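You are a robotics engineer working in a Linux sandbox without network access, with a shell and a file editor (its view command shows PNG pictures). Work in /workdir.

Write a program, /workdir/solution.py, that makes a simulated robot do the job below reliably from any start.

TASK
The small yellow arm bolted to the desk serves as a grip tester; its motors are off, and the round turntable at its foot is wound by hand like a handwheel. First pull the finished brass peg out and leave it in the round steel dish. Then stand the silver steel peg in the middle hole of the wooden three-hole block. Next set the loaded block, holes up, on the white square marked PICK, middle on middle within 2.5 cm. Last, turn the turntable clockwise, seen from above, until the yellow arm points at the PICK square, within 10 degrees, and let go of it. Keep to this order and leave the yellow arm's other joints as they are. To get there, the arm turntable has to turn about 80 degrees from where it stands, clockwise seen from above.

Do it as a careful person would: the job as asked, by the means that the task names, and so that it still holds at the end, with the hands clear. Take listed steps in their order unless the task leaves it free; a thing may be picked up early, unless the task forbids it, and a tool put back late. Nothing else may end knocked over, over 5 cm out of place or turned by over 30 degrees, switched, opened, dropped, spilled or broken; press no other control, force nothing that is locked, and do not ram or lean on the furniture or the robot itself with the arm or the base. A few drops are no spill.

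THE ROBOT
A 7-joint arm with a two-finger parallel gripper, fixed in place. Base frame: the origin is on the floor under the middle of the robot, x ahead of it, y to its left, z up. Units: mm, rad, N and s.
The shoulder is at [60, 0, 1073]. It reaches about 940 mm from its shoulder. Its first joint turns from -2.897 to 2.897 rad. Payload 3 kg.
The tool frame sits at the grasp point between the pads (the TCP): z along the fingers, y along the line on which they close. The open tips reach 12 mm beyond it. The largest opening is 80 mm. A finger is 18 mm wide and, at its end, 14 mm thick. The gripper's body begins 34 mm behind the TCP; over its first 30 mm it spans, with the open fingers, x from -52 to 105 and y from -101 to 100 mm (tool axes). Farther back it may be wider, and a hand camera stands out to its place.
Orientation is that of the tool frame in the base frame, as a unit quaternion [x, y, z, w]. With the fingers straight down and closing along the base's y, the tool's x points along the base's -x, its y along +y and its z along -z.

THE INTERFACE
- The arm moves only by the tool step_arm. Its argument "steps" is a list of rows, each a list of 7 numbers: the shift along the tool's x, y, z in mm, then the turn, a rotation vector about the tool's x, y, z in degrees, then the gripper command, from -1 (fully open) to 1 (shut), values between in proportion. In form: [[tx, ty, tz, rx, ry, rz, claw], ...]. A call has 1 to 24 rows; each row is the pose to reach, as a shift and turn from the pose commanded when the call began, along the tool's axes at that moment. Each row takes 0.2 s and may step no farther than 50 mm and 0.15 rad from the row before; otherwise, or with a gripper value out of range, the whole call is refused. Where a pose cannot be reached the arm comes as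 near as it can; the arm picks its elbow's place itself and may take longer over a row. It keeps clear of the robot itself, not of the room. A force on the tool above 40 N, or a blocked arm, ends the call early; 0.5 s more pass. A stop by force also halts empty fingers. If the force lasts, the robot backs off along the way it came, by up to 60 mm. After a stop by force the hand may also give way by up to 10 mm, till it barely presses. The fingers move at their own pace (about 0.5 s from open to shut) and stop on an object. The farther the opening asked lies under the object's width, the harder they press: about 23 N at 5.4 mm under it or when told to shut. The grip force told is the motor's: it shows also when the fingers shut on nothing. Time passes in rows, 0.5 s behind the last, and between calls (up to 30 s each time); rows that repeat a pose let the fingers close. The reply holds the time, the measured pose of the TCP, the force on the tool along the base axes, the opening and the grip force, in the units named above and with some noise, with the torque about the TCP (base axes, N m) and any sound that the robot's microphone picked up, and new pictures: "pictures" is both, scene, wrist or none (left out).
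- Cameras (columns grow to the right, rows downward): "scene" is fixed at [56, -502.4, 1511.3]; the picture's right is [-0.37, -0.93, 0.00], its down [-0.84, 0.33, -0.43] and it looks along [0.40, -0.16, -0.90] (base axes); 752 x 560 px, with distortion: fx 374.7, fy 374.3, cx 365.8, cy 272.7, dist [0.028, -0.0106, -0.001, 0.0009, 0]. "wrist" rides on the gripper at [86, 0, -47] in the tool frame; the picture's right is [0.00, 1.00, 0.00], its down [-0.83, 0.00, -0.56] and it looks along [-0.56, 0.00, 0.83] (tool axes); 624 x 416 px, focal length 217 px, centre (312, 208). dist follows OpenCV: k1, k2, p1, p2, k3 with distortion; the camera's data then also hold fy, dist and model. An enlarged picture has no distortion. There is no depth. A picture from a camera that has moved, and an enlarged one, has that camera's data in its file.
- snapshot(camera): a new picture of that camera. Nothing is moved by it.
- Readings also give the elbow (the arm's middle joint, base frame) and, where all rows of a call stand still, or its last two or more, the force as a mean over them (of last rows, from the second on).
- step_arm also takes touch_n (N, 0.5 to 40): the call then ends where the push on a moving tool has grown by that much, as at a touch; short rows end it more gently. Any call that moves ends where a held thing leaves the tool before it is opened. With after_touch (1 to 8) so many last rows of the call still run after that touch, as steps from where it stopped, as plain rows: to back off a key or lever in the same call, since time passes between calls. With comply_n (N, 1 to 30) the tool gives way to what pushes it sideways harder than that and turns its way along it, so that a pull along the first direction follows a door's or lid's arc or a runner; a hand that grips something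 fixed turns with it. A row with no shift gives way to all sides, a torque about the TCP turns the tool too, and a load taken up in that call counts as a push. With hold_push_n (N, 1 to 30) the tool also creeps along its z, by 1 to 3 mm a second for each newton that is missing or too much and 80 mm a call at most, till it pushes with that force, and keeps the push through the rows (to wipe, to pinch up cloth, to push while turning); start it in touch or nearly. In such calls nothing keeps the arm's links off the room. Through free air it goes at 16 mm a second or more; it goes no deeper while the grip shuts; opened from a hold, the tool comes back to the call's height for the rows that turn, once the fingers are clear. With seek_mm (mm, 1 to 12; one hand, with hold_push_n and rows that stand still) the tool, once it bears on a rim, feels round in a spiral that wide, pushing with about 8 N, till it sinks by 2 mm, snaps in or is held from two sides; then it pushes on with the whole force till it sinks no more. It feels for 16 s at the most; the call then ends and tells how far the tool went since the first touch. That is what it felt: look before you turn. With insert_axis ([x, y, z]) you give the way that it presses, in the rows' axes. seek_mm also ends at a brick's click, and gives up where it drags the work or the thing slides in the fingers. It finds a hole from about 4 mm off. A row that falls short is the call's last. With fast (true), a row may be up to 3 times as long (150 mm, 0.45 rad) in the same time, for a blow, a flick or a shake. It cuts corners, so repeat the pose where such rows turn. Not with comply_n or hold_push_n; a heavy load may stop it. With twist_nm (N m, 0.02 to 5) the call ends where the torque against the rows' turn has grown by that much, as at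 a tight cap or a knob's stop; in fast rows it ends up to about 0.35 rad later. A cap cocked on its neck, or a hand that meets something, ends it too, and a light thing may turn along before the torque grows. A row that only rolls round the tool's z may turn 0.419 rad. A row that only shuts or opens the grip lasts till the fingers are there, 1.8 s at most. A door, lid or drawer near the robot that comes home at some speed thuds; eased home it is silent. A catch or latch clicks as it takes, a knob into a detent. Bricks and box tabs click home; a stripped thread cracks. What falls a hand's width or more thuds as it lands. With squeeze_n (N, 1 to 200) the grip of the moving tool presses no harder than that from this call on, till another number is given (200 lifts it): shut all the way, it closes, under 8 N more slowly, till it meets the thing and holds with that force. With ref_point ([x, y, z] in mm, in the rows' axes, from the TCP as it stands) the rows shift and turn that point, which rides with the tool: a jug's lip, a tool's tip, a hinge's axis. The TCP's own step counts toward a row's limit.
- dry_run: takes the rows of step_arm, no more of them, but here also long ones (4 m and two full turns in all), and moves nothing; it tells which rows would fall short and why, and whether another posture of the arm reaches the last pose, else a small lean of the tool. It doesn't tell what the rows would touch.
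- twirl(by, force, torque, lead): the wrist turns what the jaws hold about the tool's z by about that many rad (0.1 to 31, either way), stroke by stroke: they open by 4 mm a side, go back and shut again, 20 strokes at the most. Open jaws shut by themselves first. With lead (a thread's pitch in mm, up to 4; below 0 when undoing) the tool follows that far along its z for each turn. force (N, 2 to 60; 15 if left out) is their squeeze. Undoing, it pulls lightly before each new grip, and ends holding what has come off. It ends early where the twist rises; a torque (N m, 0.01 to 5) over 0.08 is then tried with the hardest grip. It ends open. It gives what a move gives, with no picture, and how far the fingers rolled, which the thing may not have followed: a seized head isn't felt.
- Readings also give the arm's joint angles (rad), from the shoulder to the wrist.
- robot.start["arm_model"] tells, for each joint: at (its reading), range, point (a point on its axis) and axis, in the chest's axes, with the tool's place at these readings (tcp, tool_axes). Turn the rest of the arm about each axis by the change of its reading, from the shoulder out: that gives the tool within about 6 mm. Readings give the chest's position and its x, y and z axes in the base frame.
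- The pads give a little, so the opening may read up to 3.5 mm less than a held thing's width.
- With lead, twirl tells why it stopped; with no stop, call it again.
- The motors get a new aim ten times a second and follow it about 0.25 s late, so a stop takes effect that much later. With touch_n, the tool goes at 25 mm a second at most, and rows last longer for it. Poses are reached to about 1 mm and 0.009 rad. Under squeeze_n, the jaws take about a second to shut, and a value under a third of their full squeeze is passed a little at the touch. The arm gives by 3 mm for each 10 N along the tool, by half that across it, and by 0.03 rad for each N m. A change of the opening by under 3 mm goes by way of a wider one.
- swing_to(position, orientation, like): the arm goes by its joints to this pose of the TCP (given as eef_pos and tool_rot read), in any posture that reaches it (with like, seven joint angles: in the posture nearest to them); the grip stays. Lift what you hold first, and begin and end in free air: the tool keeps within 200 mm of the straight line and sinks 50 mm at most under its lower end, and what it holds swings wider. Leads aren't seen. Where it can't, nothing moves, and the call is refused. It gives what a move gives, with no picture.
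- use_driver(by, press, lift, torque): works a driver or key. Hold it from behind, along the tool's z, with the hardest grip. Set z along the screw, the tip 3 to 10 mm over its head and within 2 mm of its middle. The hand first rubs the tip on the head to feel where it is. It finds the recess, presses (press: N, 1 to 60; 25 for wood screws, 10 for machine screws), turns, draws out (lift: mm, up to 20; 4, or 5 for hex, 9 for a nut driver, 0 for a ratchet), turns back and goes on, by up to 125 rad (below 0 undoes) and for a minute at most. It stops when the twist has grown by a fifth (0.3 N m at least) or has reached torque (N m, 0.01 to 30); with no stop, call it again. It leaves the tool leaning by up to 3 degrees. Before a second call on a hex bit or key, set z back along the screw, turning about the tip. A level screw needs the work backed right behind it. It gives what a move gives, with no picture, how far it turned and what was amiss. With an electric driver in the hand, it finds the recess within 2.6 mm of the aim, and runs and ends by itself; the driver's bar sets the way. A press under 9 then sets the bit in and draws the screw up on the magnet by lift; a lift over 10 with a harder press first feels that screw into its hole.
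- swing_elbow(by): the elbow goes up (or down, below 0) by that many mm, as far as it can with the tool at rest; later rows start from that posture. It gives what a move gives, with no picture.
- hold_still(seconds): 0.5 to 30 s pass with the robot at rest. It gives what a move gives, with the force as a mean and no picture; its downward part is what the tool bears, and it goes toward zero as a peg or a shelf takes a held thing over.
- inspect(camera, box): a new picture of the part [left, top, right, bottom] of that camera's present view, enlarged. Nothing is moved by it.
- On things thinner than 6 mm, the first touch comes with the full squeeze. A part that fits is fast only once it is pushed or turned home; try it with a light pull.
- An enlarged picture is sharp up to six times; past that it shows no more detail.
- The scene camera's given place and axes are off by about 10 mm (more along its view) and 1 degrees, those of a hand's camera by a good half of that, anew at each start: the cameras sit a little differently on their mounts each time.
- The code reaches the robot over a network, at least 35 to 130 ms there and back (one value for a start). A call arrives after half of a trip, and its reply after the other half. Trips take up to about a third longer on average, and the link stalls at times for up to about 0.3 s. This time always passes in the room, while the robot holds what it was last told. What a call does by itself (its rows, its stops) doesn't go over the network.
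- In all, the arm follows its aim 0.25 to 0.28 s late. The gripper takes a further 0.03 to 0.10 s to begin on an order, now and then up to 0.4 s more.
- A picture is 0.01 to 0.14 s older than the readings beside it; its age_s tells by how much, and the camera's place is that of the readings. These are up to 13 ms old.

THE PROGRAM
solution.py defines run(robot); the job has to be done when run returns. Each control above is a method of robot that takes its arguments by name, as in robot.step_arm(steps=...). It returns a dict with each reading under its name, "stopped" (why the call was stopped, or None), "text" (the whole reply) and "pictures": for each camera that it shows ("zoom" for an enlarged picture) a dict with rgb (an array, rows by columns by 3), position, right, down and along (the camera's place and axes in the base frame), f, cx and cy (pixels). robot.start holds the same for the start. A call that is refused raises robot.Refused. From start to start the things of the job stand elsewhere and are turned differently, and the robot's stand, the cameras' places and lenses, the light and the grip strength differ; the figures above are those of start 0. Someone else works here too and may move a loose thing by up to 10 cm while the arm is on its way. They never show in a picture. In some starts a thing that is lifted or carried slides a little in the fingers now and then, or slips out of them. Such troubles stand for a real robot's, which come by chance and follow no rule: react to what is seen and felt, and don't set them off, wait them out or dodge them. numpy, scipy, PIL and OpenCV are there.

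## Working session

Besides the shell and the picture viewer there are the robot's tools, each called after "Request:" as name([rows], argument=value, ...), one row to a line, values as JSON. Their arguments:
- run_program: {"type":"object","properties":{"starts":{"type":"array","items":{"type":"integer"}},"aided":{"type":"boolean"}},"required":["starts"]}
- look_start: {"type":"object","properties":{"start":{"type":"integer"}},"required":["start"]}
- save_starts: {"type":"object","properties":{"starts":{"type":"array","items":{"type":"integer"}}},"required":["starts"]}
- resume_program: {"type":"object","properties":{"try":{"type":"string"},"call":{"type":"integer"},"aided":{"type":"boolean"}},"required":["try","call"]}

Start 0 reads:
clock: 0.0
eef_pos: [338.3, -347.6, 1079.5]
tool_rot: [0.0, 1.0, 0.0, 0.0]
contact_force: [0.4, 0.4, 0.5]
ft_torque: [-0.01, -0.01, -0.03]
grip_width: 80.0
gripper_force: 0.1
joint angles: [0.026, -0.482, -0.84, 2.37, -0.389, 1.138, -0.583]
elbow: [-34.3, -66.0, 1378.9]
chest position: [-0.0, 0.2, 1073.0]
chest axes: [[1.0, 0.0, 0.0], [0.0, 1.0, 0.0], [0.0, 0.0, 1.0]]
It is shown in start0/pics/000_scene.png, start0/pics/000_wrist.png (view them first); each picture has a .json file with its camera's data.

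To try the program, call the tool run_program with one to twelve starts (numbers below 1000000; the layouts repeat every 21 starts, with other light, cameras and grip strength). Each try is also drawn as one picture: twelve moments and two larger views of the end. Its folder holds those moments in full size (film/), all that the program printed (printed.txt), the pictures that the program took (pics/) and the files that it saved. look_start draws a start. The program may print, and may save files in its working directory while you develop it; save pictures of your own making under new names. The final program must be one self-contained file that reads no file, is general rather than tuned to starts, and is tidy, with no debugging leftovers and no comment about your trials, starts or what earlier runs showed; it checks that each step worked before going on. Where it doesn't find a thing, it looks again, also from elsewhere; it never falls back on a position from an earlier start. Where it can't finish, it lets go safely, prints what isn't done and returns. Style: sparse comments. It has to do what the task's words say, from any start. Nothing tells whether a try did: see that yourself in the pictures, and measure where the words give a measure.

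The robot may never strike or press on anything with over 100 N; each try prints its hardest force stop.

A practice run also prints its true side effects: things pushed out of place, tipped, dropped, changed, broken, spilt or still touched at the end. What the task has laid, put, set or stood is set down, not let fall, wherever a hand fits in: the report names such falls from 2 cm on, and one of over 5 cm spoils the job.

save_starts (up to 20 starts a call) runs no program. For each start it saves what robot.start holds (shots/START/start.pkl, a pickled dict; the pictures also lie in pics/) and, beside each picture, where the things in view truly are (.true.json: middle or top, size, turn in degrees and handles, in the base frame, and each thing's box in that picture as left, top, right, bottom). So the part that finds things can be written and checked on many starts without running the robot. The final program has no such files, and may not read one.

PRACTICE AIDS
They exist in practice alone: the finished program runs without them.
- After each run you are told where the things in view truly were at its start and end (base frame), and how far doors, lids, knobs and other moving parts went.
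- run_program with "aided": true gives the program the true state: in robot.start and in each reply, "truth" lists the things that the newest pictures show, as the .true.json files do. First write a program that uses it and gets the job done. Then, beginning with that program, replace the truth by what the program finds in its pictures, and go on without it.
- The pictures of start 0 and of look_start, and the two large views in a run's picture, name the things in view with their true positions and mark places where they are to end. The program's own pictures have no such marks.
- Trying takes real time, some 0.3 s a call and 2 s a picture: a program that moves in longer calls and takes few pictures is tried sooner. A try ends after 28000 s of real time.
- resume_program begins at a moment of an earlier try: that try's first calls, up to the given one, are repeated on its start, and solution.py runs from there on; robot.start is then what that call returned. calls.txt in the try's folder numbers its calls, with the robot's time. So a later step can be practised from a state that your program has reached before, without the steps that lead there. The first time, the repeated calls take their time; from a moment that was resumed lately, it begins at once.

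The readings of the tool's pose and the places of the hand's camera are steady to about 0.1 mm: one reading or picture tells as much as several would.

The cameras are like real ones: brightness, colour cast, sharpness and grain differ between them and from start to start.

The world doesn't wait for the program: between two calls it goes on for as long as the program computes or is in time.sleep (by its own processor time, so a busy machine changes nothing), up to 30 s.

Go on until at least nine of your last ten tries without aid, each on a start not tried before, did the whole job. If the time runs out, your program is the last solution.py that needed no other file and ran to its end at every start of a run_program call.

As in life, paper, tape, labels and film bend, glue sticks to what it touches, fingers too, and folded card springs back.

```bash
cd /workdir; ls -laR . | head -50; cat start0/pics/*.json; nproc; python3 -c "import cv2, scipy, numpy; print(cv2.__version__, scipy.__version__, numpy.__version__)"
```

```text
.:
total 16
drwxr-xr-x  4 agent agent 4096 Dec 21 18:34 .
drwxr-xr-x 22 root  root  4096 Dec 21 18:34 ..
drwxr-xr-x  2 agent agent 4096 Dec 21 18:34 pics
drwxr-xr-x  3 agent agent 4096 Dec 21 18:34 start0

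./pics:
total 8
drwxr-xr-x 2 agent agent 4096 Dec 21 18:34 .
drwxr-xr-x 4 agent agent 4096 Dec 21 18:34 ..

./start0:
total 12
drwxr-xr-x 3 agent agent 4096 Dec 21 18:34 .
drwxr-xr-x 4 agent agent 4096 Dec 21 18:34 ..
drwxr-xr-x 2 agent agent 4096 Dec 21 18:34 pics

./start0/pics:
total 792
drwxr-xr-x 2 agent agent   4096 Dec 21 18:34 .
drwxr-xr-x 3 agent agent   4096 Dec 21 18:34 ..
-rw-r--r-- 1 agent agent    273 Jan  1  1970 000_scene.json
-rw-r--r-- 1 agent agent 483704 Jan  1  1970 000_scene.png
-rw-r--r-- 1 agent agent    192 Jan  1  1970 000_wrist.json
-rw-r--r-- 1 agent agent 305254 Jan  1  1970 000_wrist.png
{"position": [56.0, -502.4, 1511.3], "right": [-0.3661, -0.9306, 0.0], "down": [-0.8395, 0.3303, -0.4313], "along": [0.4014, -0.1579, -0.9022], "f": 374.7, "cx": 365.8, "cy": 272.7, "fy": 374.3, "dist": [0.028, -0.0106, -0.001, 0.0009, 0], "model": "radial", "age_s": 0.05}{"position": [251.2, -348.3, 1126.4], "right": [-0.0, 1.0, 0.0006], "down": [0.8271, -0.0003, 0.5622], "along": [0.5622, 0.0005, -0.8271], "f": 217.3, "cx": 312.0, "cy": 208.0, "age_s": 0.019}2
4.12.0 1.16.1 2.3.5
```

View /workdir/start0/pics/000_scene.png

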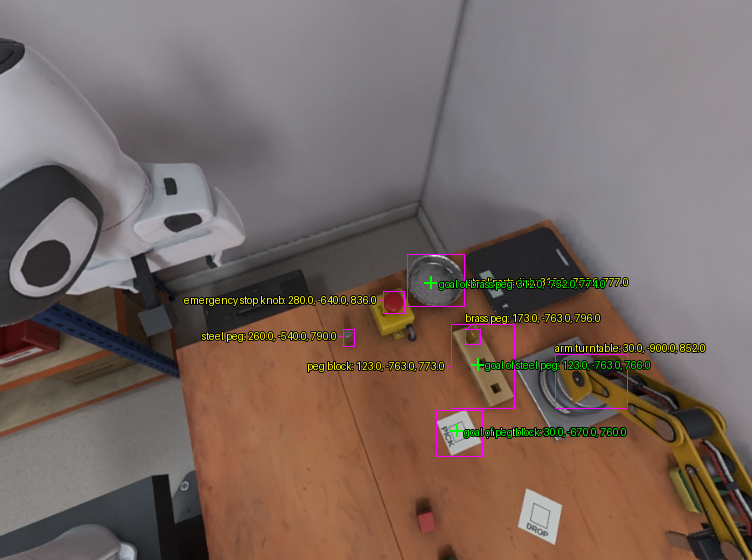

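View /workdir/start0/pics/000_wrist.png

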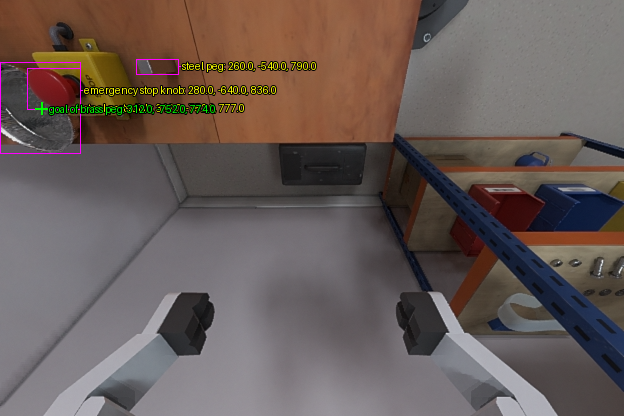

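Request:
save_starts(starts=[0,1,2,3,4,5,6,7,8,9,10,11,12,13,14,15,16,17,18,19])

```text
shots/0: start.pkl, pics/000_scene.true.json, pics/000_wrist.true.json
shots/1: start.pkl, pics/000_scene.true.json, pics/000_wrist.true.json
shots/2: start.pkl, pics/000_scene.true.json, pics/000_wrist.true.json
shots/3: start.pkl, pics/000_scene.true.json, pics/000_wrist.true.json
shots/4: start.pkl, pics/000_scene.true.json, pics/000_wrist.true.json
shots/5: start.pkl, pics/000_scene.true.json, pics/000_wrist.true.json
shots/6: start.pkl, pics/000_scene.true.json, pics/000_wrist.true.json
shots/7: start.pkl, pics/000_scene.true.json, pics/000_wrist.true.json
shots/8: start.pkl, pics/000_scene.true.json, pics/000_wrist.true.json
shots/9: start.pkl, pics/000_scene.true.json, pics/000_wrist.true.json
shots/10: start.pkl, pics/000_scene.true.json, pics/000_wrist.true.json
shots/11: start.pkl, pics/000_scene.true.json, pics/000_wrist.true.json
shots/12: start.pkl, pics/000_scene.true.json, pics/000_wrist.true.json
shots/13: start.pkl, pics/000_scene.true.json, pics/000_wrist.true.json
shots/14: start.pkl, pics/000_scene.true.json, pics/000_wrist.true.json
shots/15: start.pkl, pics/000_scene.true.json, pics/000_wrist.true.json
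shots/16: start.pkl, pics/000_scene.true.json, pics/000_wrist.true.json
shots/17: start.pkl, pics/000_scene.true.json, pics/000_wrist.true.json
shots/18: start.pkl, pics/000_scene.true.json, pics/000_wrist.true.json
shots/19: start.pkl, pics/000_scene.true.json, pics/000_wrist.true.json
```

```bash
cd /workdir; ls shots/0/pics; cat shots/0/pics/*.true.json; python3 -c "
import pickle
d=pickle.load(open('shots/0/start.pkl','rb'))
for k,v in d.items():
    if k=='pictures':
        for c,p in v.items(): print(c,{a:(b if a!='rgb' else b.shape) for a,b in p.items()})
    else: print(k,v)
"
```

```text
000_scene.json
000_scene.png
000_scene.true.json
000_wrist.json
000_wrist.png
000_wrist.true.json
{"time_s": 0.0, "things": [{"name": "brass peg", "centre": [173.0, -763.0, 796.0], "size": [14.0, 14.0, 60.0], "yaw": -180.0, "tilt": 0, "foot_top_z": [766.0, 826.0], "box": [465, 329, 480, 344]}, {"name": "steel parts dish", "centre": [312.0, -752.0, 777.0], "size": [120.0, 117.0, 34.0], "yaw": 18.0, "tilt": 0, "foot_top_z": [760.0, 794.0], "box": [407, 254, 464, 306]}, {"name": "steel peg", "centre": [260.0, -540.0, 790.0], "size": [14.0, 14.0, 60.0], "yaw": -180.0, "tilt": 0, "foot_top_z": [760.0, 820.0], "box": [343, 329, 354, 346]}, {"name": "peg hole b", "top": [123.0, -763.0, 766.0], "size": [16.0, 16.0], "yaw": -180.0}, {"name": "peg block", "centre": [123.0, -763.0, 773.0], "size": [150.0, 50.0, 26.0], "yaw": -180.0, "tilt": 0, "foot_top_z": [760.0, 786.0], "box": [451, 324, 514, 408]}, {"name": "pick sticker", "top": [30.0, -670.0, 760.0], "size": [36.0, 36.0], "yaw": -180.0, "box": [436, 410, 482, 456]}, {"name": "arm turntable", "centre": [30.0, -900.0, 852.0], "moves": "turns", "axis": [0.0, 0.0, 1.0], "pivot": [30.0, -900.0, 820.0], "now": 80.0, "shut_open": [0.0, 90.0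], "box": [555, 354, 627, 408]}, {"name": "emergency stop knob", "centre": [280.0, -640.0, 836.0], "handles": [[280.0, -640.0, 843.0]], "moves": "slides", "axis": [0.0, 0.0, -1.0], "now": 0.0, "shut_open": [0.0, 7.0], "box": [383, 291, 404, 313]}]}{"time_s": 0.0, "things": [{"name": "brass peg", "centre": [173.0, -763.0, 796.0], "size": [14.0, 14.0, 60.0], "yaw": -180.0, "tilt": 0, "foot_top_z": [766.0, 826.0]}, {"name": "steel parts dish", "centre": [312.0, -752.0, 777.0], "size": [120.0, 117.0, 34.0], "yaw": 18.0, "tilt": 0, "foot_top_z": [760.0, 794.0], "box": [0, 62, 80, 153]}, {"name": "steel peg", "centre": [260.0, -540.0, 790.0], "size": [14.0, 14.0, 60.0], "yaw": -180.0, "tilt": 0, "foot_top_z": [760.0, 820.0], "box": [136, 59, 178, 74]}, {"name": "peg hole b", "top": [123.0, -763.0, 766.0], "size": [16.0, 16.0], "yaw": -180.0}, {"name": "peg block", "centre": [123.0, -763.0, 773.0], "size": [150.0, 50.0, 26.0], "yaw": -180.0, "tilt": 0, "foot_top_z": [760.0, 786.0]}, {"name": "pick sticker", "top": [30.0, -670.0, 760.0], "size": [36.0, 36.0], "yaw": -180.0}, {"name": "arm turntable", "centre": [30.0, -900.0, 852.0], "moves": "turns", "axis": [0.0, 0.0, 1.0], "pivot": [30.0, -900.0, 820.0], "now": 80.0, "shut_open": [0.0, 90.0]}, {"name": "emergency stop knob", "centre": [280.0, -640.0, 836.0], "handles": [[280.0, -640.0, 843.0]], "moves": "slides", "axis": [0.0, 0.0, -1.0], "now": 0.0, "shut_open": [0.0, 7.0], "box": [27, 68, 80, 109]}]}stopped None
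text clock: 0.0
eef_pos: [338.3, -347.6, 1079.5]
tool_rot: [0.0, 1.0, 0.0, 0.0]
contact_force: [0.4, 0.4, 0.5]
ft_torque: [-0.01, -0.01, -0.03]
grip_width: 80.0
gripper_force: 0.1
joint angles: [0.026, -0.482, -0.84, 2.37, -0.389, 1.138, -0.583]
elbow: [-34.3, -66.0, 1378.9]
chest position: [-0.0, 0.2, 1073.0]
chest axes: [[1.0, 0.0, 0.0], [0.0, 1.0, 0.0], [0.0, 0.0, 1.0]]
clock 0.0
eef_pos [338.3, -347.6, 1079.5]
tool_rot [0.0, 1.0, 0.0, 0.0]
contact_force [0.4, 0.4, 0.5]
ft_torque [-0.01, -0.01, -0.03]
grip_width 80.0
gripper_force 0.1
joint angles [0.026, -0.482, -0.84, 2.37, -0.389, 1.138, -0.583]
elbow [-34.3, -66.0, 1378.9]
chest position [-0.0, 0.2, 1073.0]
chest axes [[1.0, 0.0, 0.0], [0.0, 1.0, 0.0], [0.0, 0.0, 1.0]]
scene {'position': array([  56. , -502.4, 1511.3]), 'right': array([-0.3661, -0.9306,  0.    ]), 'down': array([-0.8395,  0.3303, -0.4313]), 'along': array([ 0.4014, -0.1579, -0.9022]), 'f': 374.7, 'cx': 365.8, 'cy': 272.7, 'fy': 374.3, 'dist': array([ 0.028 , -0.0106, -0.001 ,  0.0009,  0.    ]), 'model': 'radial', 'age_s': 0.05, 'rgb': (560, 752, 3)}
wrist {'position': array([ 251.2, -348.3, 1126.4]), 'right': array([-0.e+00,  1.e+00,  6.e-04]), 'down': array([ 8.271e-01, -3.000e-04,  5.622e-01]), 'along': array([ 5.622e-01,  5.000e-04, -8.271e-01]), 'f': 217.3, 'cx': 312.0, 'cy': 208.0, 'age_s': 0.019, 'rgb': (416, 624, 3)}
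arm_model {'at': [0.02688, -0.48136, -0.83985, 2.37068, -0.38938, 1.13726, -0.58224], 'range': [[-2.86234, 2.86234], [-1.72788, 1.72788], [-2.86234, 2.86234], [0.10472, 3.03687], [-2.86234, 2.86234], [-0.57596, 3.12414], [-3.64774, 2.07694]], 'point': [[60.0, 0.0, 0.0], [60.0, 0.0, 0.0], [-86.3, -3.9, 280.1], [-35.8, -64.0, 305.6], [264.9, -299.3, 213.4], [264.9, -299.3, 213.4], [338.4, -347.6, 106.4]], 'axis': [[0.0, 0.0, 1.0], [-0.0269, 0.9996, 0.0], [-0.4628, -0.0125, 0.8864], [0.6418, 0.685, 0.3447], [0.7581, -0.4986, -0.4204], [0.5497, 0.8354, 0.0004], [-0.0001, 0.0005, -1.0]], 'slides': [False, False, False, False, False, False, False], 'tcp': [338.4, -347.6, 6.4], 'tool_axes': [[-1.0, -0.0002, 0.0001], [-0.0002, 1.0, 0.0005], [-0.0001, 0.0005, -1.0]]}
```

Request:
save_starts(starts=[20])

```text
shots/20: start.pkl, pics/000_scene.true.json, pics/000_wrist.true.json
```

```bash
cd /workdir; mkdir -p dev; python3 -c "
import pickle,json,numpy as np,cv2
ims=[]
for s in range(21):
    d=pickle.load(open(f'shots/{s}/start.pkl','rb'))
    t=json.load(open(f'shots/{s}/pics/000_scene.true.json'))
    p=d['pictures']['scene']
    print(s,d['eef_pos'],d['tool_rot'],d['chest position'],d['joint angles'],'cam',p['position'],p['along'],p['f'],p['rgb'].shape,d['pictures']['wrist']['f'],d['pictures']['wrist']['rgb'].shape)
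    for x in t['things']:
        print('    ',x['name'],x.get('centre',x.get('top')),x.get('size'),x.get('yaw'),x.get('now'),x.get('shut_open'),x.get('foot_top_z'),x.get('tilt'))
    im=p['rgb'].copy(); cv2.putText(im,str(s),(10,30),0,1,(255,255,0),2); ims.append(im)
for k in range(0,21,6):
    g=ims[k:k+6]
    while len(g)<6: g.append(np.zeros_like(ims[0]))
    cv2.imwrite(f'dev/sheet{k//6}.png',np.vstack([np.hstack(g[0:2]),np.hstack(g[2:4]),np.hstack(g[4:6])])[...,::-1])
"
```

```text
0 [338.3, -347.6, 1079.5] [0.0, 1.0, 0.0, 0.0] [-0.0, 0.2, 1073.0] [0.026, -0.482, -0.84, 2.37, -0.389, 1.138, -0.583] cam [  56.  -502.4 1511.3] [ 0.4014 -0.1579 -0.9022] 374.7 (560, 752, 3) 217.3 (416, 624, 3)
     brass peg [173.0, -763.0, 796.0] [14.0, 14.0, 60.0] -180.0 None None [766.0, 826.0] 0
     steel parts dish [312.0, -752.0, 777.0] [120.0, 117.0, 34.0] 18.0 None None [760.0, 794.0] 0
     steel peg [260.0, -540.0, 790.0] [14.0, 14.0, 60.0] -180.0 None None [760.0, 820.0] 0
     peg hole b [123.0, -763.0, 766.0] [16.0, 16.0] -180.0 None None None None
     peg block [123.0, -763.0, 773.0] [150.0, 50.0, 26.0] -180.0 None None [760.0, 786.0] 0
     pick sticker [30.0, -670.0, 760.0] [36.0, 36.0] -180.0 None None None None
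     arm turntable [30.0, -900.0, 852.0] None None 80.0 [0.0, 90.0] None None
     emergency stop knob [280.0, -640.0, 836.0] None None 0.0 [0.0, 7.0] None None
1 [305.5, 377.0, 1111.7] [0.0, 1.0, 0.0, 0.0] [0.0, 0.3, 1072.9] [1.077, -0.326, -0.075, 2.313, -0.026, 1.154, 1.016] cam [ 408.4 -640.9 1516.3] [ 0.5588  0.6013 -0.5711] 304.3 (560, 752, 3) 217.3 (416, 624, 3)
     brass peg [487.0, 298.0, 796.0] [14.0, 14.0, 60.0] -90.0 None None [766.0, 826.0] 0
     steel parts dish [758.0, 325.0, 777.0] [120.0, 117.0, 34.0] -90.0 None None [760.0, 794.0] 0
     steel peg [540.0, 310.0, 790.0] [14.0, 14.0, 60.0] -90.0 None None [760.0, 820.0] 0
     peg hole b [487.0, 248.0, 766.0] [16.0, 16.0] -90.0 None None None None
     peg block [487.0, 248.0, 773.0] [150.0, 50.0, 26.0] -90.0 None None [760.0, 786.0] 0
     pick sticker [670.0, 80.0, 760.0] [36.0, 36.0] -90.0 None None None None
     arm turntable [900.0, 80.0, 852.0] None None 80.0 [0.0, 90.0] None None
     emergency stop knob [640.0, 330.0, 836.0] None None 0.0 [0.0, 7.0] None None
2 [489.3, -180.9, 1083.9] [0.0, 1.0, 0.0, 0.0] [-0.0, 0.1, 1073.0] [0.094, -0.284, -0.463, 2.314, -0.141, 1.087, -0.286] cam [ 408.   494.4 1513.6] [ 0.5334 -0.3769 -0.7572] 320.7 (560, 752, 3) 217.3 (416, 624, 3)
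     brass peg [524.0, 193.0, 796.0] [14.0, 14.0, 60.0] -90.0 None None [766.0, 826.0] 0
     steel parts dish [728.0, 256.0, 777.0] [120.0, 117.0, 34.0] 161.0 None None [760.0, 794.0] 0
     steel peg [540.0, 310.0, 790.0] [14.0, 14.0, 60.0] -90.0 None None [760.0, 820.0] 0
     peg hole b [524.0, 143.0, 766.0] [16.0, 16.0] -90.0 None None None None
     peg block [524.0, 143.0, 773.0] [150.0, 50.0, 26.0] -90.0 None None [760.0, 786.0] 0
     pick sticker [670.0, 80.0, 760.0] [36.0, 36.0] -90.0 None None None None
     arm turntable [900.0, 80.0, 852.0] None None 80.0 [0.0, 90.0] None None
     test cube [555.0, -164.0, 772.0] [25.0, 25.0, 25.0] -71.0 None None [760.0, 785.0] 0
     test cube [563.0, -236.0, 772.0] [25.0, 25.0, 25.0] -57.0 None None [760.0, 785.0] 0
     test cube [563.0, -92.0, 772.0] [25.0, 25.0, 25.0] -85.0 None None [760.0, 785.0] 0
     test cube [555.0, -20.0, 772.0] [25.0, 25.0, 25.0] -99.0 None None [760.0, 785.0] 0
     cross screwdriver [575.0, -380.0, 775.0] [204.0, 34.0, 31.0] -86.0 None None [760.0, 791.0] 0
     left gripper jaw [836.0, -128.0, 924.0] None None 0.0 [0.0, 21.0] None None
     arm wrist link [862.0, -133.0, 963.0] None None 90.0 [0.0, 90.0] None None
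     forearm link [872.0, -79.0, 998.0] None None 55.0 [0.0, 120.0] None None
     right gripper jaw [889.0, -137.0, 924.0] None None 0.0 [0.0, 21.0] None None
3 [351.7, -166.1, 1095.2] [0.0, 1.0, 0.0, 0.0] [0.0, -0.1, 1073.3] [-0.393, -0.702, -0.11, 2.648, -0.077, 1.194, -0.449] cam [ 224.6  489.6 1355.1] [ 0.3036 -0.6941 -0.6527] 374.7 (560, 752, 3) 217.3 (416, 624, 3)
     brass peg [521.0, 149.0, 796.0] [14.0, 14.0, 60.0] -90.0 None None [766.0, 826.0] 0
     steel parts dish [741.0, 302.0, 777.0] [120.0, 117.0, 34.0] 10.0 None None [760.0, 794.0] 0
     steel peg [540.0, 310.0, 790.0] [14.0, 14.0, 60.0] -90.0 None None [760.0, 820.0] 0
     peg hole b [521.0, 99.0, 766.0] [16.0, 16.0] -90.0 None None None None
     peg block [521.0, 99.0, 773.0] [150.0, 50.0, 26.0] -90.0 None None [760.0, 786.0] 0
     pick sticker [670.0, 80.0, 760.0] [36.0, 36.0] -90.0 None None None None
     arm turntable [900.0, 80.0, 852.0] None None 80.0 [0.0, 90.0] None None
     test cube [555.0, -164.0, 772.0] [25.0, 25.0, 25.0] -71.0 None None [760.0, 785.0] 0
     test cube [563.0, -236.0, 772.0] [25.0, 25.0, 25.0] -57.0 None None [760.0, 785.0] 0
     test cube [563.0, -92.0, 772.0] [25.0, 25.0, 25.0] -85.0 None None [760.0, 785.0] 0
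     test cube [555.0, -20.0, 772.0] [25.0, 25.0, 25.0] -99.0 None None [760.0, 785.0] 0
     cross screwdriver [575.0, -380.0, 775.0] [204.0, 34.0, 31.0] -86.0 None None [760.0, 791.0] 0
4 [346.7, 339.7, 1090.1] [0.0, 1.0, 0.0, 0.0] [-0.1, -0.0, 1073.0] [0.866, -0.326, 0.003, 2.37, 0.002, 1.098, 0.869] cam [ 227.1 -639.5 1516.8] [ 0.4676  0.6973 -0.5432] 319.0 (560, 752, 3) 217.3 (416, 624, 3)
     brass peg [781.0, 220.0, 796.0] [14.0, 14.0, 60.0] -90.0 None None [766.0, 826.0] 0
     steel parts dish [753.0, 340.0, 777.0] [120.0, 117.0, 34.0] 179.0 None None [760.0, 794.0] 0
     steel peg [540.0, 360.0, 790.0] [14.0, 14.0, 60.0] -90.0 None None [760.0, 820.0] 0
     peg hole b [781.0, 170.0, 766.0] [16.0, 16.0] -90.0 None None None None
     peg block [781.0, 170.0, 773.0] [150.0, 50.0, 26.0] -90.0 None None [760.0, 786.0] 0
     pick sticker [670.0, 130.0, 760.0] [36.0, 36.0] -90.0 None None None None
     arm turntable [900.0, 130.0, 852.0] None None 80.0 [0.0, 90.0] None None
     emergency stop knob [640.0, 380.0, 836.0] None None 0.0 [0.0, 7.0] None None
5 [502.2, 221.0, 1015.6] [0.0, 1.0, 0.0, 0.0] [-0.0, 0.0, 1073.0] [0.461, -0.091, 0.003, 2.328, 0.0, 0.904, 0.464] cam [  59.6 -490.3 1358.5] [ 0.6385  0.638  -0.4304] 368.0 (560, 752, 3) 217.3 (416, 624, 3)
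     brass peg [677.0, 55.0, 796.0] [14.0, 14.0, 60.0] -90.0 None None [766.0, 826.0] 0
     steel parts dish [786.0, 279.0, 777.0] [120.0, 117.0, 34.0] -91.0 None None [760.0, 794.0] 0
     steel peg [590.0, 360.0, 790.0] [14.0, 14.0, 60.0] -90.0 None None [760.0, 820.0] 0
     peg hole b [677.0, 5.0, 766.0] [16.0, 16.0] -90.0 None None None None
     peg block [677.0, 5.0, 773.0] [150.0, 50.0, 26.0] -90.0 None None [760.0, 786.0] 0
     pick sticker [720.0, 130.0, 760.0] [36.0, 36.0] -90.0 None None None None
     arm turntable [950.0, 130.0, 852.0] None None 80.0 [0.0, 90.0] None None
     emergency stop knob [690.0, 380.0, 836.0] None None 0.0 [0.0, 7.0] None None
     test cube [605.0, 30.0, 772.0] [25.0, 25.0, 25.0] -99.0 None None [760.0, 785.0] 0
     test cube [613.0, -42.0, 772.0] [25.0, 25.0, 25.0] -85.0 None None [760.0, 785.0] 0
     test cube [605.0, -114.0, 772.0] [25.0, 25.0, 25.0] -71.0 None None [760.0, 785.0] 0
6 [398.3, 61.7, 1093.4] [0.0, 1.0, 0.0, 0.0] [0.0, 0.2, 1073.1] [0.178, -0.665, 0.002, 2.632, 0.002, 1.175, 0.18] cam [  60.9  648.6 1514.6] [ 0.7223 -0.0918 -0.6855] 344.3 (560, 752, 3) 217.3 (416, 624, 3)
     brass peg [449.0, 382.0, 796.0] [14.0, 14.0, 60.0] -90.0 None None [766.0, 826.0] 0
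     steel parts dish [758.0, 375.0, 777.0] [120.0, 117.0, 34.0] -90.0 None None [760.0, 794.0] 0
     steel peg [540.0, 360.0, 790.0] [14.0, 14.0, 60.0] -90.0 None None [760.0, 820.0] 0
     peg hole b [449.0, 332.0, 766.0] [16.0, 16.0] -90.0 None None None None
     peg block [449.0, 332.0, 773.0] [150.0, 50.0, 26.0] -90.0 None None [760.0, 786.0] 0
     pick sticker [670.0, 130.0, 760.0] [36.0, 36.0] -90.0 None None None None
     arm turntable [900.0, 130.0, 852.0] None None 80.0 [0.0, 90.0] None None
     test cube [555.0, 30.0, 772.0] [25.0, 25.0, 25.0] -99.0 None None [760.0, 785.0] 0
     test cube [563.0, -42.0, 772.0] [25.0, 25.0, 25.0] -85.0 None None [760.0, 785.0] 0
     test cube [555.0, -114.0, 772.0] [25.0, 25.0, 25.0] -71.0 None None [760.0, 785.0] 0
     test cube [563.0, -186.0, 772.0] [25.0, 25.0, 25.0] -57.0 None None [760.0, 785.0] 0
7 [402.7, 388.8, 1019.2] [0.0, 1.0, 0.0, 0.0] [0.0, -0.2, 1073.1] [0.838, -0.028, 0.01, 2.243, 0.0, 0.927, 0.848] cam [  57.6 -639.4 1357.5] [ 0.5052  0.7044 -0.4985] 299.5 (560, 752, 3) 217.3 (416, 624, 3)
     brass peg [434.0, 368.0, 796.0] [14.0, 14.0, 60.0] -90.0 None None [766.0, 826.0] 0
     steel parts dish [810.0, 308.0, 777.0] [120.0, 117.0, 34.0] -87.0 None None [760.0, 794.0] 0
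     steel peg [590.0, 360.0, 790.0] [14.0, 14.0, 60.0] -90.0 None None [760.0, 820.0] 0
     peg hole b [434.0, 318.0, 766.0] [16.0, 16.0] -90.0 None None None None
     peg block [434.0, 318.0, 773.0] [150.0, 50.0, 26.0] -90.0 None None [760.0, 786.0] 0
     pick sticker [720.0, 130.0, 760.0] [36.0, 36.0] -90.0 None None None None
     arm turntable [950.0, 130.0, 852.0] None None 80.0 [0.0, 90.0] None None
     emergency stop knob [690.0, 380.0, 836.0] None None 0.0 [0.0, 7.0] None None
8 [414.1, 253.2, 1060.5] [0.0, 1.0, 0.0, 0.0] [0.0, 0.0, 1072.9] [0.588, -0.326, 0.031, 2.449, 0.012, 1.019, 0.611] cam [ 228.1 -489.7 1357.4] [ 0.5364  0.6794 -0.5008] 293.3 (560, 752, 3) 217.3 (416, 624, 3)
     brass peg [744.0, 271.0, 796.0] [14.0, 14.0, 60.0] -90.0 None None [766.0, 826.0] 0
     steel parts dish [748.0, 374.0, 777.0] [120.0, 117.0, 34.0] 179.0 None None [760.0, 794.0] 0
     steel peg [540.0, 310.0, 790.0] [14.0, 14.0, 60.0] -90.0 None None [760.0, 820.0] 0
     peg hole b [744.0, 221.0, 766.0] [16.0, 16.0] -90.0 None None None None
     peg block [744.0, 221.0, 773.0] [150.0, 50.0, 26.0] -90.0 None None [760.0, 786.0] 0
     pick sticker [670.0, 80.0, 760.0] [36.0, 36.0] -90.0 None None None None
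     arm turntable [900.0, 80.0, 852.0] None None 80.0 [0.0, 90.0] None None
     emergency stop knob [640.0, 330.0, 836.0] None None 0.0 [0.0, 7.0] None None
     test cube [555.0, -20.0, 772.0] [25.0, 25.0, 25.0] -99.0 None None [760.0, 785.0] 0
9 [435.9, 302.4, 1095.1] [0.0, 1.0, 0.0, 0.0] [-0.0, -0.0, 1073.0] [0.66, -0.213, 0.016, 2.244, 0.003, 1.11, 0.674] cam [  63.9  498.8 1359. ] [ 0.9147 -0.0786 -0.3963] 373.6 (560, 752, 3) 217.3 (416, 624, 3)
     brass peg [615.0, 128.0, 796.0] [14.0, 14.0, 60.0] -90.0 None None [766.0, 826.0] 0
     steel parts dish [787.0, 282.0, 777.0] [120.0, 117.0, 34.0] 58.0 None None [760.0, 794.0] 0
     steel peg [590.0, 260.0, 790.0] [14.0, 14.0, 60.0] -90.0 None None [760.0, 820.0] 0
     peg hole b [615.0, 78.0, 766.0] [16.0, 16.0] -90.0 None None None None
     peg block [615.0, 78.0, 773.0] [150.0, 50.0, 26.0] -90.0 None None [760.0, 786.0] 0
     pick sticker [720.0, 30.0, 760.0] [36.0, 36.0] -90.0 None None None None
     arm turntable [950.0, 30.0, 852.0] None None 80.0 [0.0, 90.0] None None
     emergency stop knob [690.0, 280.0, 836.0] None None 0.0 [0.0, 7.0] None None
10 [367.3, 358.5, 1047.4] [0.0, 1.0, 0.0, 0.0] [0.0, 0.0, 1073.0] [0.859, -0.197, 0.003, 2.356, 0.002, 0.983, 0.862] cam [  52.2 -637.5 1356.7] [ 0.1499  0.8229 -0.5481] 391.9 (560, 752, 3) 217.3 (416, 624, 3)
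     brass peg [475.0, 383.0, 796.0] [14.0, 14.0, 60.0] -90.0 None None [766.0, 826.0] 0
     steel parts dish [758.0, 325.0, 777.0] [120.0, 117.0, 34.0] -90.0 None None [760.0, 794.0] 0
     steel peg [540.0, 310.0, 790.0] [14.0, 14.0, 60.0] -90.0 None None [760.0, 820.0] 0
     peg hole b [475.0, 333.0, 766.0] [16.0, 16.0] -90.0 None None None None
     peg block [475.0, 333.0, 773.0] [150.0, 50.0, 26.0] -90.0 None None [760.0, 786.0] 0
     pick sticker [670.0, 80.0, 760.0] [36.0, 36.0] -90.0 None None None None
     arm turntable [900.0, 80.0, 852.0] None None 80.0 [0.0, 90.0] None None
     emergency stop knob [640.0, 330.0, 836.0] None None 0.0 [0.0, 7.0] None None
11 [330.3, 452.0, 1095.3] [0.0, 1.0, 0.0, 0.0] [0.1, 0.1, 1073.0] [1.03, -0.08, 0.002, 2.1, 0.0, 1.122, 1.031] cam [  61.4 -641.9 1519.5] [ 0.759   0.5406 -0.3629] 293.9 (560, 752, 3) 217.3 (416, 624, 3)
     brass peg [498.0, 71.0, 796.0] [14.0, 14.0, 60.0] -90.0 None None [766.0, 826.0] 0
     steel parts dish [746.0, 248.0, 777.0] [120.0, 117.0, 34.0] -29.0 None None [760.0, 794.0] 0
     steel peg [540.0, 310.0, 790.0] [14.0, 14.0, 60.0] -90.0 None None [760.0, 820.0] 0
     peg hole b [498.0, 21.0, 766.0] [16.0, 16.0] -90.0 None None None None
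     peg block [498.0, 21.0, 773.0] [150.0, 50.0, 26.0] -90.0 None None [760.0, 786.0] 0
     pick sticker [670.0, 80.0, 760.0] [36.0, 36.0] -90.0 None None None None
     arm turntable [900.0, 80.0, 852.0] None None 80.0 [0.0, 90.0] None None
     emergency stop knob [640.0, 330.0, 836.0] None None 0.0 [0.0, 7.0] None None
12 [438.0, 17.6, 1046.9] [0.0, 1.0, 0.0, 0.0] [0.0, 0.2, 1072.7] [0.044, -0.497, 0.002, 2.632, 0.002, 1.005, 0.045] cam [  60.9 -643.1 1357.2] [ 0.7237  0.4552 -0.5187] 292.2 (560, 752, 3) 217.3 (416, 624, 3)
     brass peg [601.0, 309.0, 796.0] [14.0, 14.0, 60.0] -90.0 None None [766.0, 826.0] 0
     steel parts dish [791.0, 374.0, 777.0] [120.0, 117.0, 34.0] 163.0 None None [760.0, 794.0] 0
     steel peg [590.0, 360.0, 790.0] [14.0, 14.0, 60.0] -90.0 None None [760.0, 820.0] 0
     peg hole b [601.0, 259.0, 766.0] [16.0, 16.0] -90.0 None None None None
     peg block [601.0, 259.0, 773.0] [150.0, 50.0, 26.0] -90.0 None None [760.0, 786.0] 0
     pick sticker [720.0, 130.0, 760.0] [36.0, 36.0] -90.0 None None None None
     arm turntable [950.0, 130.0, 852.0] None None 80.0 [0.0, 90.0] None None
     test cube [605.0, 30.0, 772.0] [25.0, 25.0, 25.0] -99.0 None None [760.0, 785.0] 0
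     test cube [613.0, -42.0, 772.0] [25.0, 25.0, 25.0] -85.0 None None [760.0, 785.0] 0
     test cube [605.0, -114.0, 772.0] [25.0, 25.0, 25.0] -71.0 None None [760.0, 785.0] 0
     test cube [613.0, -186.0, 772.0] [25.0, 25.0, 25.0] -57.0 None None [760.0, 785.0] 0
13 [83.5, -387.2, 1062.7] [0.001, 1.0, 0.0, 0.0] [0.2, -0.0, 1072.9] [-1.489, -0.483, -0.019, 2.58, -0.01, 1.044, -1.501] cam [ 392.2 -650.3 1352.1] [-0.5186 -0.0188 -0.8548] 320.7 (560, 752, 3) 217.3 (416, 624, 3)
     brass peg [85.0, -408.0, 796.0] [14.0, 14.0, 60.0] 180.0 None None [766.0, 826.0] 0
     steel parts dish [333.0, -745.0, 777.0] [120.0, 117.0, 34.0] -70.0 None None [760.0, 794.0] 0
     steel peg [310.0, -540.0, 790.0] [14.0, 14.0, 60.0] 180.0 None None [760.0, 820.0] 0
     peg hole b [35.0, -408.0, 766.0] [16.0, 16.0] 180.0 None None None None
     peg block [35.0, -408.0, 773.0] [150.0, 50.0, 26.0] 180.0 None None [760.0, 786.0] 0
     pick sticker [80.0, -670.0, 760.0] [36.0, 36.0] 180.0 None None None None
     arm turntable [80.0, -900.0, 852.0] None None 80.0 [0.0, 90.0] None None
     test cube [-20.0, -555.0, 772.0] [25.0, 25.0, 25.0] 171.0 None None [760.0, 785.0] 0
     test cube [-92.0, -563.0, 772.0] [25.0, 25.0, 25.0] -175.0 None None [760.0, 785.0] 0
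     test cube [-164.0, -555.0, 772.0] [25.0, 25.0, 25.0] -161.0 None None [760.0, 785.0] 0
     emergency stop knob [330.0, -640.0, 836.0] None None 0.0 [0.0, 7.0] None None
14 [428.5, -39.2, 1100.6] [0.0, 1.0, 0.0, 0.0] [-0.0, -0.1, 1072.9] [-0.089, -0.576, -0.016, 2.55, -0.009, 1.166, -0.098] cam [  58.  -637.9 1360.9] [ 0.5304  0.8041 -0.2686] 299.7 (560, 752, 3) 217.3 (416, 624, 3)
     brass peg [621.0, 192.0, 796.0] [14.0, 14.0, 60.0] -90.0 None None [766.0, 826.0] 0
     steel parts dish [809.0, 274.0, 777.0] [120.0, 117.0, 34.0] 177.0 None None [760.0, 794.0] 0
     steel peg [590.0, 310.0, 790.0] [14.0, 14.0, 60.0] -90.0 None None [760.0, 820.0] 0
     peg hole b [621.0, 142.0, 766.0] [16.0, 16.0] -90.0 None None None None
     peg block [621.0, 142.0, 773.0] [150.0, 50.0, 26.0] -90.0 None None [760.0, 786.0] 0
     pick sticker [720.0, 80.0, 760.0] [36.0, 36.0] -90.0 None None None None
     arm turntable [950.0, 80.0, 852.0] None None 80.0 [0.0, 90.0] None None
     test cube [605.0, -20.0, 772.0] [25.0, 25.0, 25.0] -99.0 None None [760.0, 785.0] 0
     test cube [613.0, -92.0, 772.0] [25.0, 25.0, 25.0] -85.0 None None [760.0, 785.0] 0
     test cube [605.0, -164.0, 772.0] [25.0, 25.0, 25.0] -71.0 None None [760.0, 785.0] 0
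     test cube [613.0, -236.0, 772.0] [25.0, 25.0, 25.0] -57.0 None None [760.0, 785.0] 0
15 [436.0, -185.7, 1007.1] [0.0, 1.0, 0.0, 0.0] [-0.1, -0.0, 1073.1] [0.105, -0.353, -0.56, 2.567, -0.239, 0.89, -0.276] cam [ 409.2  492.1 1356. ] [ 0.6086 -0.5215 -0.598 ] 269.9 (560, 752, 3) 217.3 (416, 624, 3)
     brass peg [401.0, 247.0, 796.0] [14.0, 14.0, 60.0] -90.0 None None [766.0, 826.0] 0
     steel parts dish [808.0, 325.0, 777.0] [120.0, 117.0, 34.0] -90.0 None None [760.0, 794.0] 0
     steel peg [590.0, 310.0, 790.0] [14.0, 14.0, 60.0] -90.0 None None [760.0, 820.0] 0
     peg hole b [401.0, 197.0, 766.0] [16.0, 16.0] -90.0 None None None None
     peg block [401.0, 197.0, 773.0] [150.0, 50.0, 26.0] -90.0 None None [760.0, 786.0] 0
     pick sticker [720.0, 80.0, 760.0] [36.0, 36.0] -90.0 None None None None
     arm turntable [950.0, 80.0, 852.0] None None 80.0 [0.0, 90.0] None None
     test cube [605.0, -164.0, 772.0] [25.0, 25.0, 25.0] -71.0 None None [760.0, 785.0] 0
     test cube [613.0, -236.0, 772.0] [25.0, 25.0, 25.0] -57.0 None None [760.0, 785.0] 0
     test cube [613.0, -92.0, 772.0] [25.0, 25.0, 25.0] -85.0 None None [760.0, 785.0] 0
     test cube [605.0, -20.0, 772.0] [25.0, 25.0, 25.0] -99.0 None None [760.0, 785.0] 0
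     cross screwdriver [625.0, -380.0, 775.0] [204.0, 34.0, 31.0] -86.0 None None [760.0, 791.0] 0
16 [341.1, -345.3, 1045.5] [0.0, 1.0, 0.0, 0.0] [0.1, 0.1, 1073.2] [0.178, -0.52, -0.995, 2.419, -0.492, 1.08, -0.503] cam [  50.7  636.  1359.6] [ 0.0483 -0.9316 -0.3603] 385.5 (560, 752, 3) 217.3 (416, 624, 3)
     brass peg [317.0, -380.0, 796.0] [14.0, 14.0, 60.0] -135.0 None None [766.0, 826.0] 0
     steel parts dish [714.0, -407.0, 777.0] [120.0, 117.0, 34.0] -29.0 None None [760.0, 794.0] 0
     steel peg [601.0, -233.0, 790.0] [14.0, 14.0, 60.0] -135.0 None None [760.0, 820.0] 0
     peg hole b [281.0, -416.0, 766.0] [16.0, 16.0] -135.0 None None None None
     peg block [281.0, -416.0, 773.0] [150.0, 50.0, 26.0] -135.0 None None [760.0, 786.0] 0
     pick sticker [530.0, -488.0, 760.0] [36.0, 36.0] -135.0 None None None None
     arm turntable [693.0, -651.0, 852.0] None None 80.0 [0.0, 90.0] None None
     test cube [378.0, -477.0, 772.0] [25.0, 25.0, 25.0] -144.0 None None [760.0, 785.0] 0
     test cube [333.0, -534.0, 772.0] [25.0, 25.0, 25.0] -130.0 None None [760.0, 785.0] 0
     test cube [276.0, -579.0, 772.0] [25.0, 25.0, 25.0] -116.0 None None [760.0, 785.0] 0
     emergency stop knob [686.0, -290.0, 836.0] None None 0.0 [0.0, 7.0] None None
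     test cube [231.0, -636.0, 772.0] [25.0, 25.0, 25.0] -102.0 None None [760.0, 785.0] 0
17 [379.7, -39.6, 1088.6] [0.0, 1.0, 0.0, 0.0] [0.1, -0.0, 1073.0] [0.059, -0.752, -0.161, 2.693, -0.119, 1.197, -0.016] cam [  56.9 -636.9 1361.9] [ 0.46    0.8645 -0.2026] 325.5 (560, 752, 3) 217.3 (416, 624, 3)
     brass peg [404.0, 382.0, 796.0] [14.0, 14.0, 60.0] -90.0 None None [766.0, 826.0] 0
     steel parts dish [789.0, 309.0, 777.0] [120.0, 117.0, 34.0] 135.0 None None [760.0, 794.0] 0
     steel peg [590.0, 360.0, 790.0] [14.0, 14.0, 60.0] -90.0 None None [760.0, 820.0] 0
     peg hole b [404.0, 332.0, 766.0] [16.0, 16.0] -90.0 None None None None
     peg block [404.0, 332.0, 773.0] [150.0, 50.0, 26.0] -90.0 None None [760.0, 786.0] 0
     pick sticker [720.0, 130.0, 760.0] [36.0, 36.0] -90.0 None None None None
     arm turntable [950.0, 130.0, 852.0] None None 80.0 [0.0, 90.0] None None
     test cube [613.0, -42.0, 772.0] [25.0, 25.0, 25.0] -85.0 None None [760.0, 785.0] 0
     test cube [605.0, 30.0, 772.0] [25.0, 25.0, 25.0] -99.0 None None [760.0, 785.0] 0
     test cube [605.0, -114.0, 772.0] [25.0, 25.0, 25.0] -71.0 None None [760.0, 785.0] 0
     test cube [613.0, -186.0, 772.0] [25.0, 25.0, 25.0] -57.0 None None [760.0, 785.0] 0
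18 [363.3, 321.6, 1059.2] [0.0, 1.0, 0.0, 0.0] [0.0, 0.0, 1072.9] [0.813, -0.304, 0.002, 2.431, 0.0, 1.014, 0.815] cam [ 228.3 -489.7 1517.7] [ 0.5538  0.681  -0.479 ] 315.0 (560, 752, 3) 217.3 (416, 624, 3)
     brass peg [523.0, 176.0, 796.0] [14.0, 14.0, 60.0] -90.0 None None [766.0, 826.0] 0
     steel parts dish [745.0, 261.0, 777.0] [120.0, 117.0, 34.0] 84.0 None None [760.0, 794.0] 0
     steel peg [540.0, 310.0, 790.0] [14.0, 14.0, 60.0] -90.0 None None [760.0, 820.0] 0
     peg hole b [523.0, 126.0, 766.0] [16.0, 16.0] -90.0 None None None None
     peg block [523.0, 126.0, 773.0] [150.0, 50.0, 26.0] -90.0 None None [760.0, 786.0] 0
     pick sticker [670.0, 80.0, 760.0] [36.0, 36.0] -90.0 None None None None
     arm turntable [900.0, 80.0, 852.0] None None 80.0 [0.0, 90.0] None None
     emergency stop knob [640.0, 330.0, 836.0] None None 0.0 [0.0, 7.0] None None
19 [387.4, 136.3, 1087.3] [0.0, 1.0, 0.0, 0.0] [0.1, -0.1, 1073.0] [0.454, -0.623, -0.052, 2.62, -0.035, 1.145, 0.424] cam [  59.7  492.1 1356.6] [ 0.6426 -0.524  -0.5589] 395.9 (560, 752, 3) 217.3 (416, 624, 3)
     brass peg [369.0, 73.0, 796.0] [14.0, 14.0, 60.0] -90.0 None None [766.0, 826.0] 0
     steel parts dish [745.0, 227.0, 777.0] [120.0, 117.0, 34.0] 70.0 None None [760.0, 794.0] 0
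     steel peg [540.0, 260.0, 790.0] [14.0, 14.0, 60.0] -90.0 None None [760.0, 820.0] 0
     peg hole b [369.0, 23.0, 766.0] [16.0, 16.0] -90.0 None None None None
     peg block [369.0, 23.0, 773.0] [150.0, 50.0, 26.0] -90.0 None None [760.0, 786.0] 0
     pick sticker [670.0, 30.0, 760.0] [36.0, 36.0] -90.0 None None None None
     arm turntable [900.0, 30.0, 852.0] None None 80.0 [0.0, 90.0] None None
     emergency stop knob [640.0, 280.0, 836.0] None None 0.0 [0.0, 7.0] None None
     test cube [555.0, -70.0, 772.0] [25.0, 25.0, 25.0] -99.0 None None [760.0, 785.0] 0
20 [262.2, 372.4, 1031.6] [0.0, 1.0, 0.0, 0.0] [0.0, 0.1, 1072.9] [1.056, -0.326, 0.017, 2.529, 0.007, 0.939, 1.068] cam [  54.  -486.8 1358.8] [ 0.2617  0.8713 -0.4151] 382.3 (560, 752, 3) 217.3 (416, 624, 3)
     brass peg [606.0, 305.0, 796.0] [14.0, 14.0, 60.0] -90.0 None None [766.0, 826.0] 0
     steel parts dish [812.0, 318.0, 777.0] [120.0, 117.0, 34.0] 89.0 None None [760.0, 794.0] 0
     steel peg [590.0, 360.0, 790.0] [14.0, 14.0, 60.0] -90.0 None None [760.0, 820.0] 0
     peg hole b [606.0, 255.0, 766.0] [16.0, 16.0] -90.0 None None None None
     peg block [606.0, 255.0, 773.0] [150.0, 50.0, 26.0] -90.0 None None [760.0, 786.0] 0
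     pick sticker [720.0, 130.0, 760.0] [36.0, 36.0] -90.0 None None None None
     arm turntable [950.0, 130.0, 852.0] None None 80.0 [0.0, 90.0] None None
```

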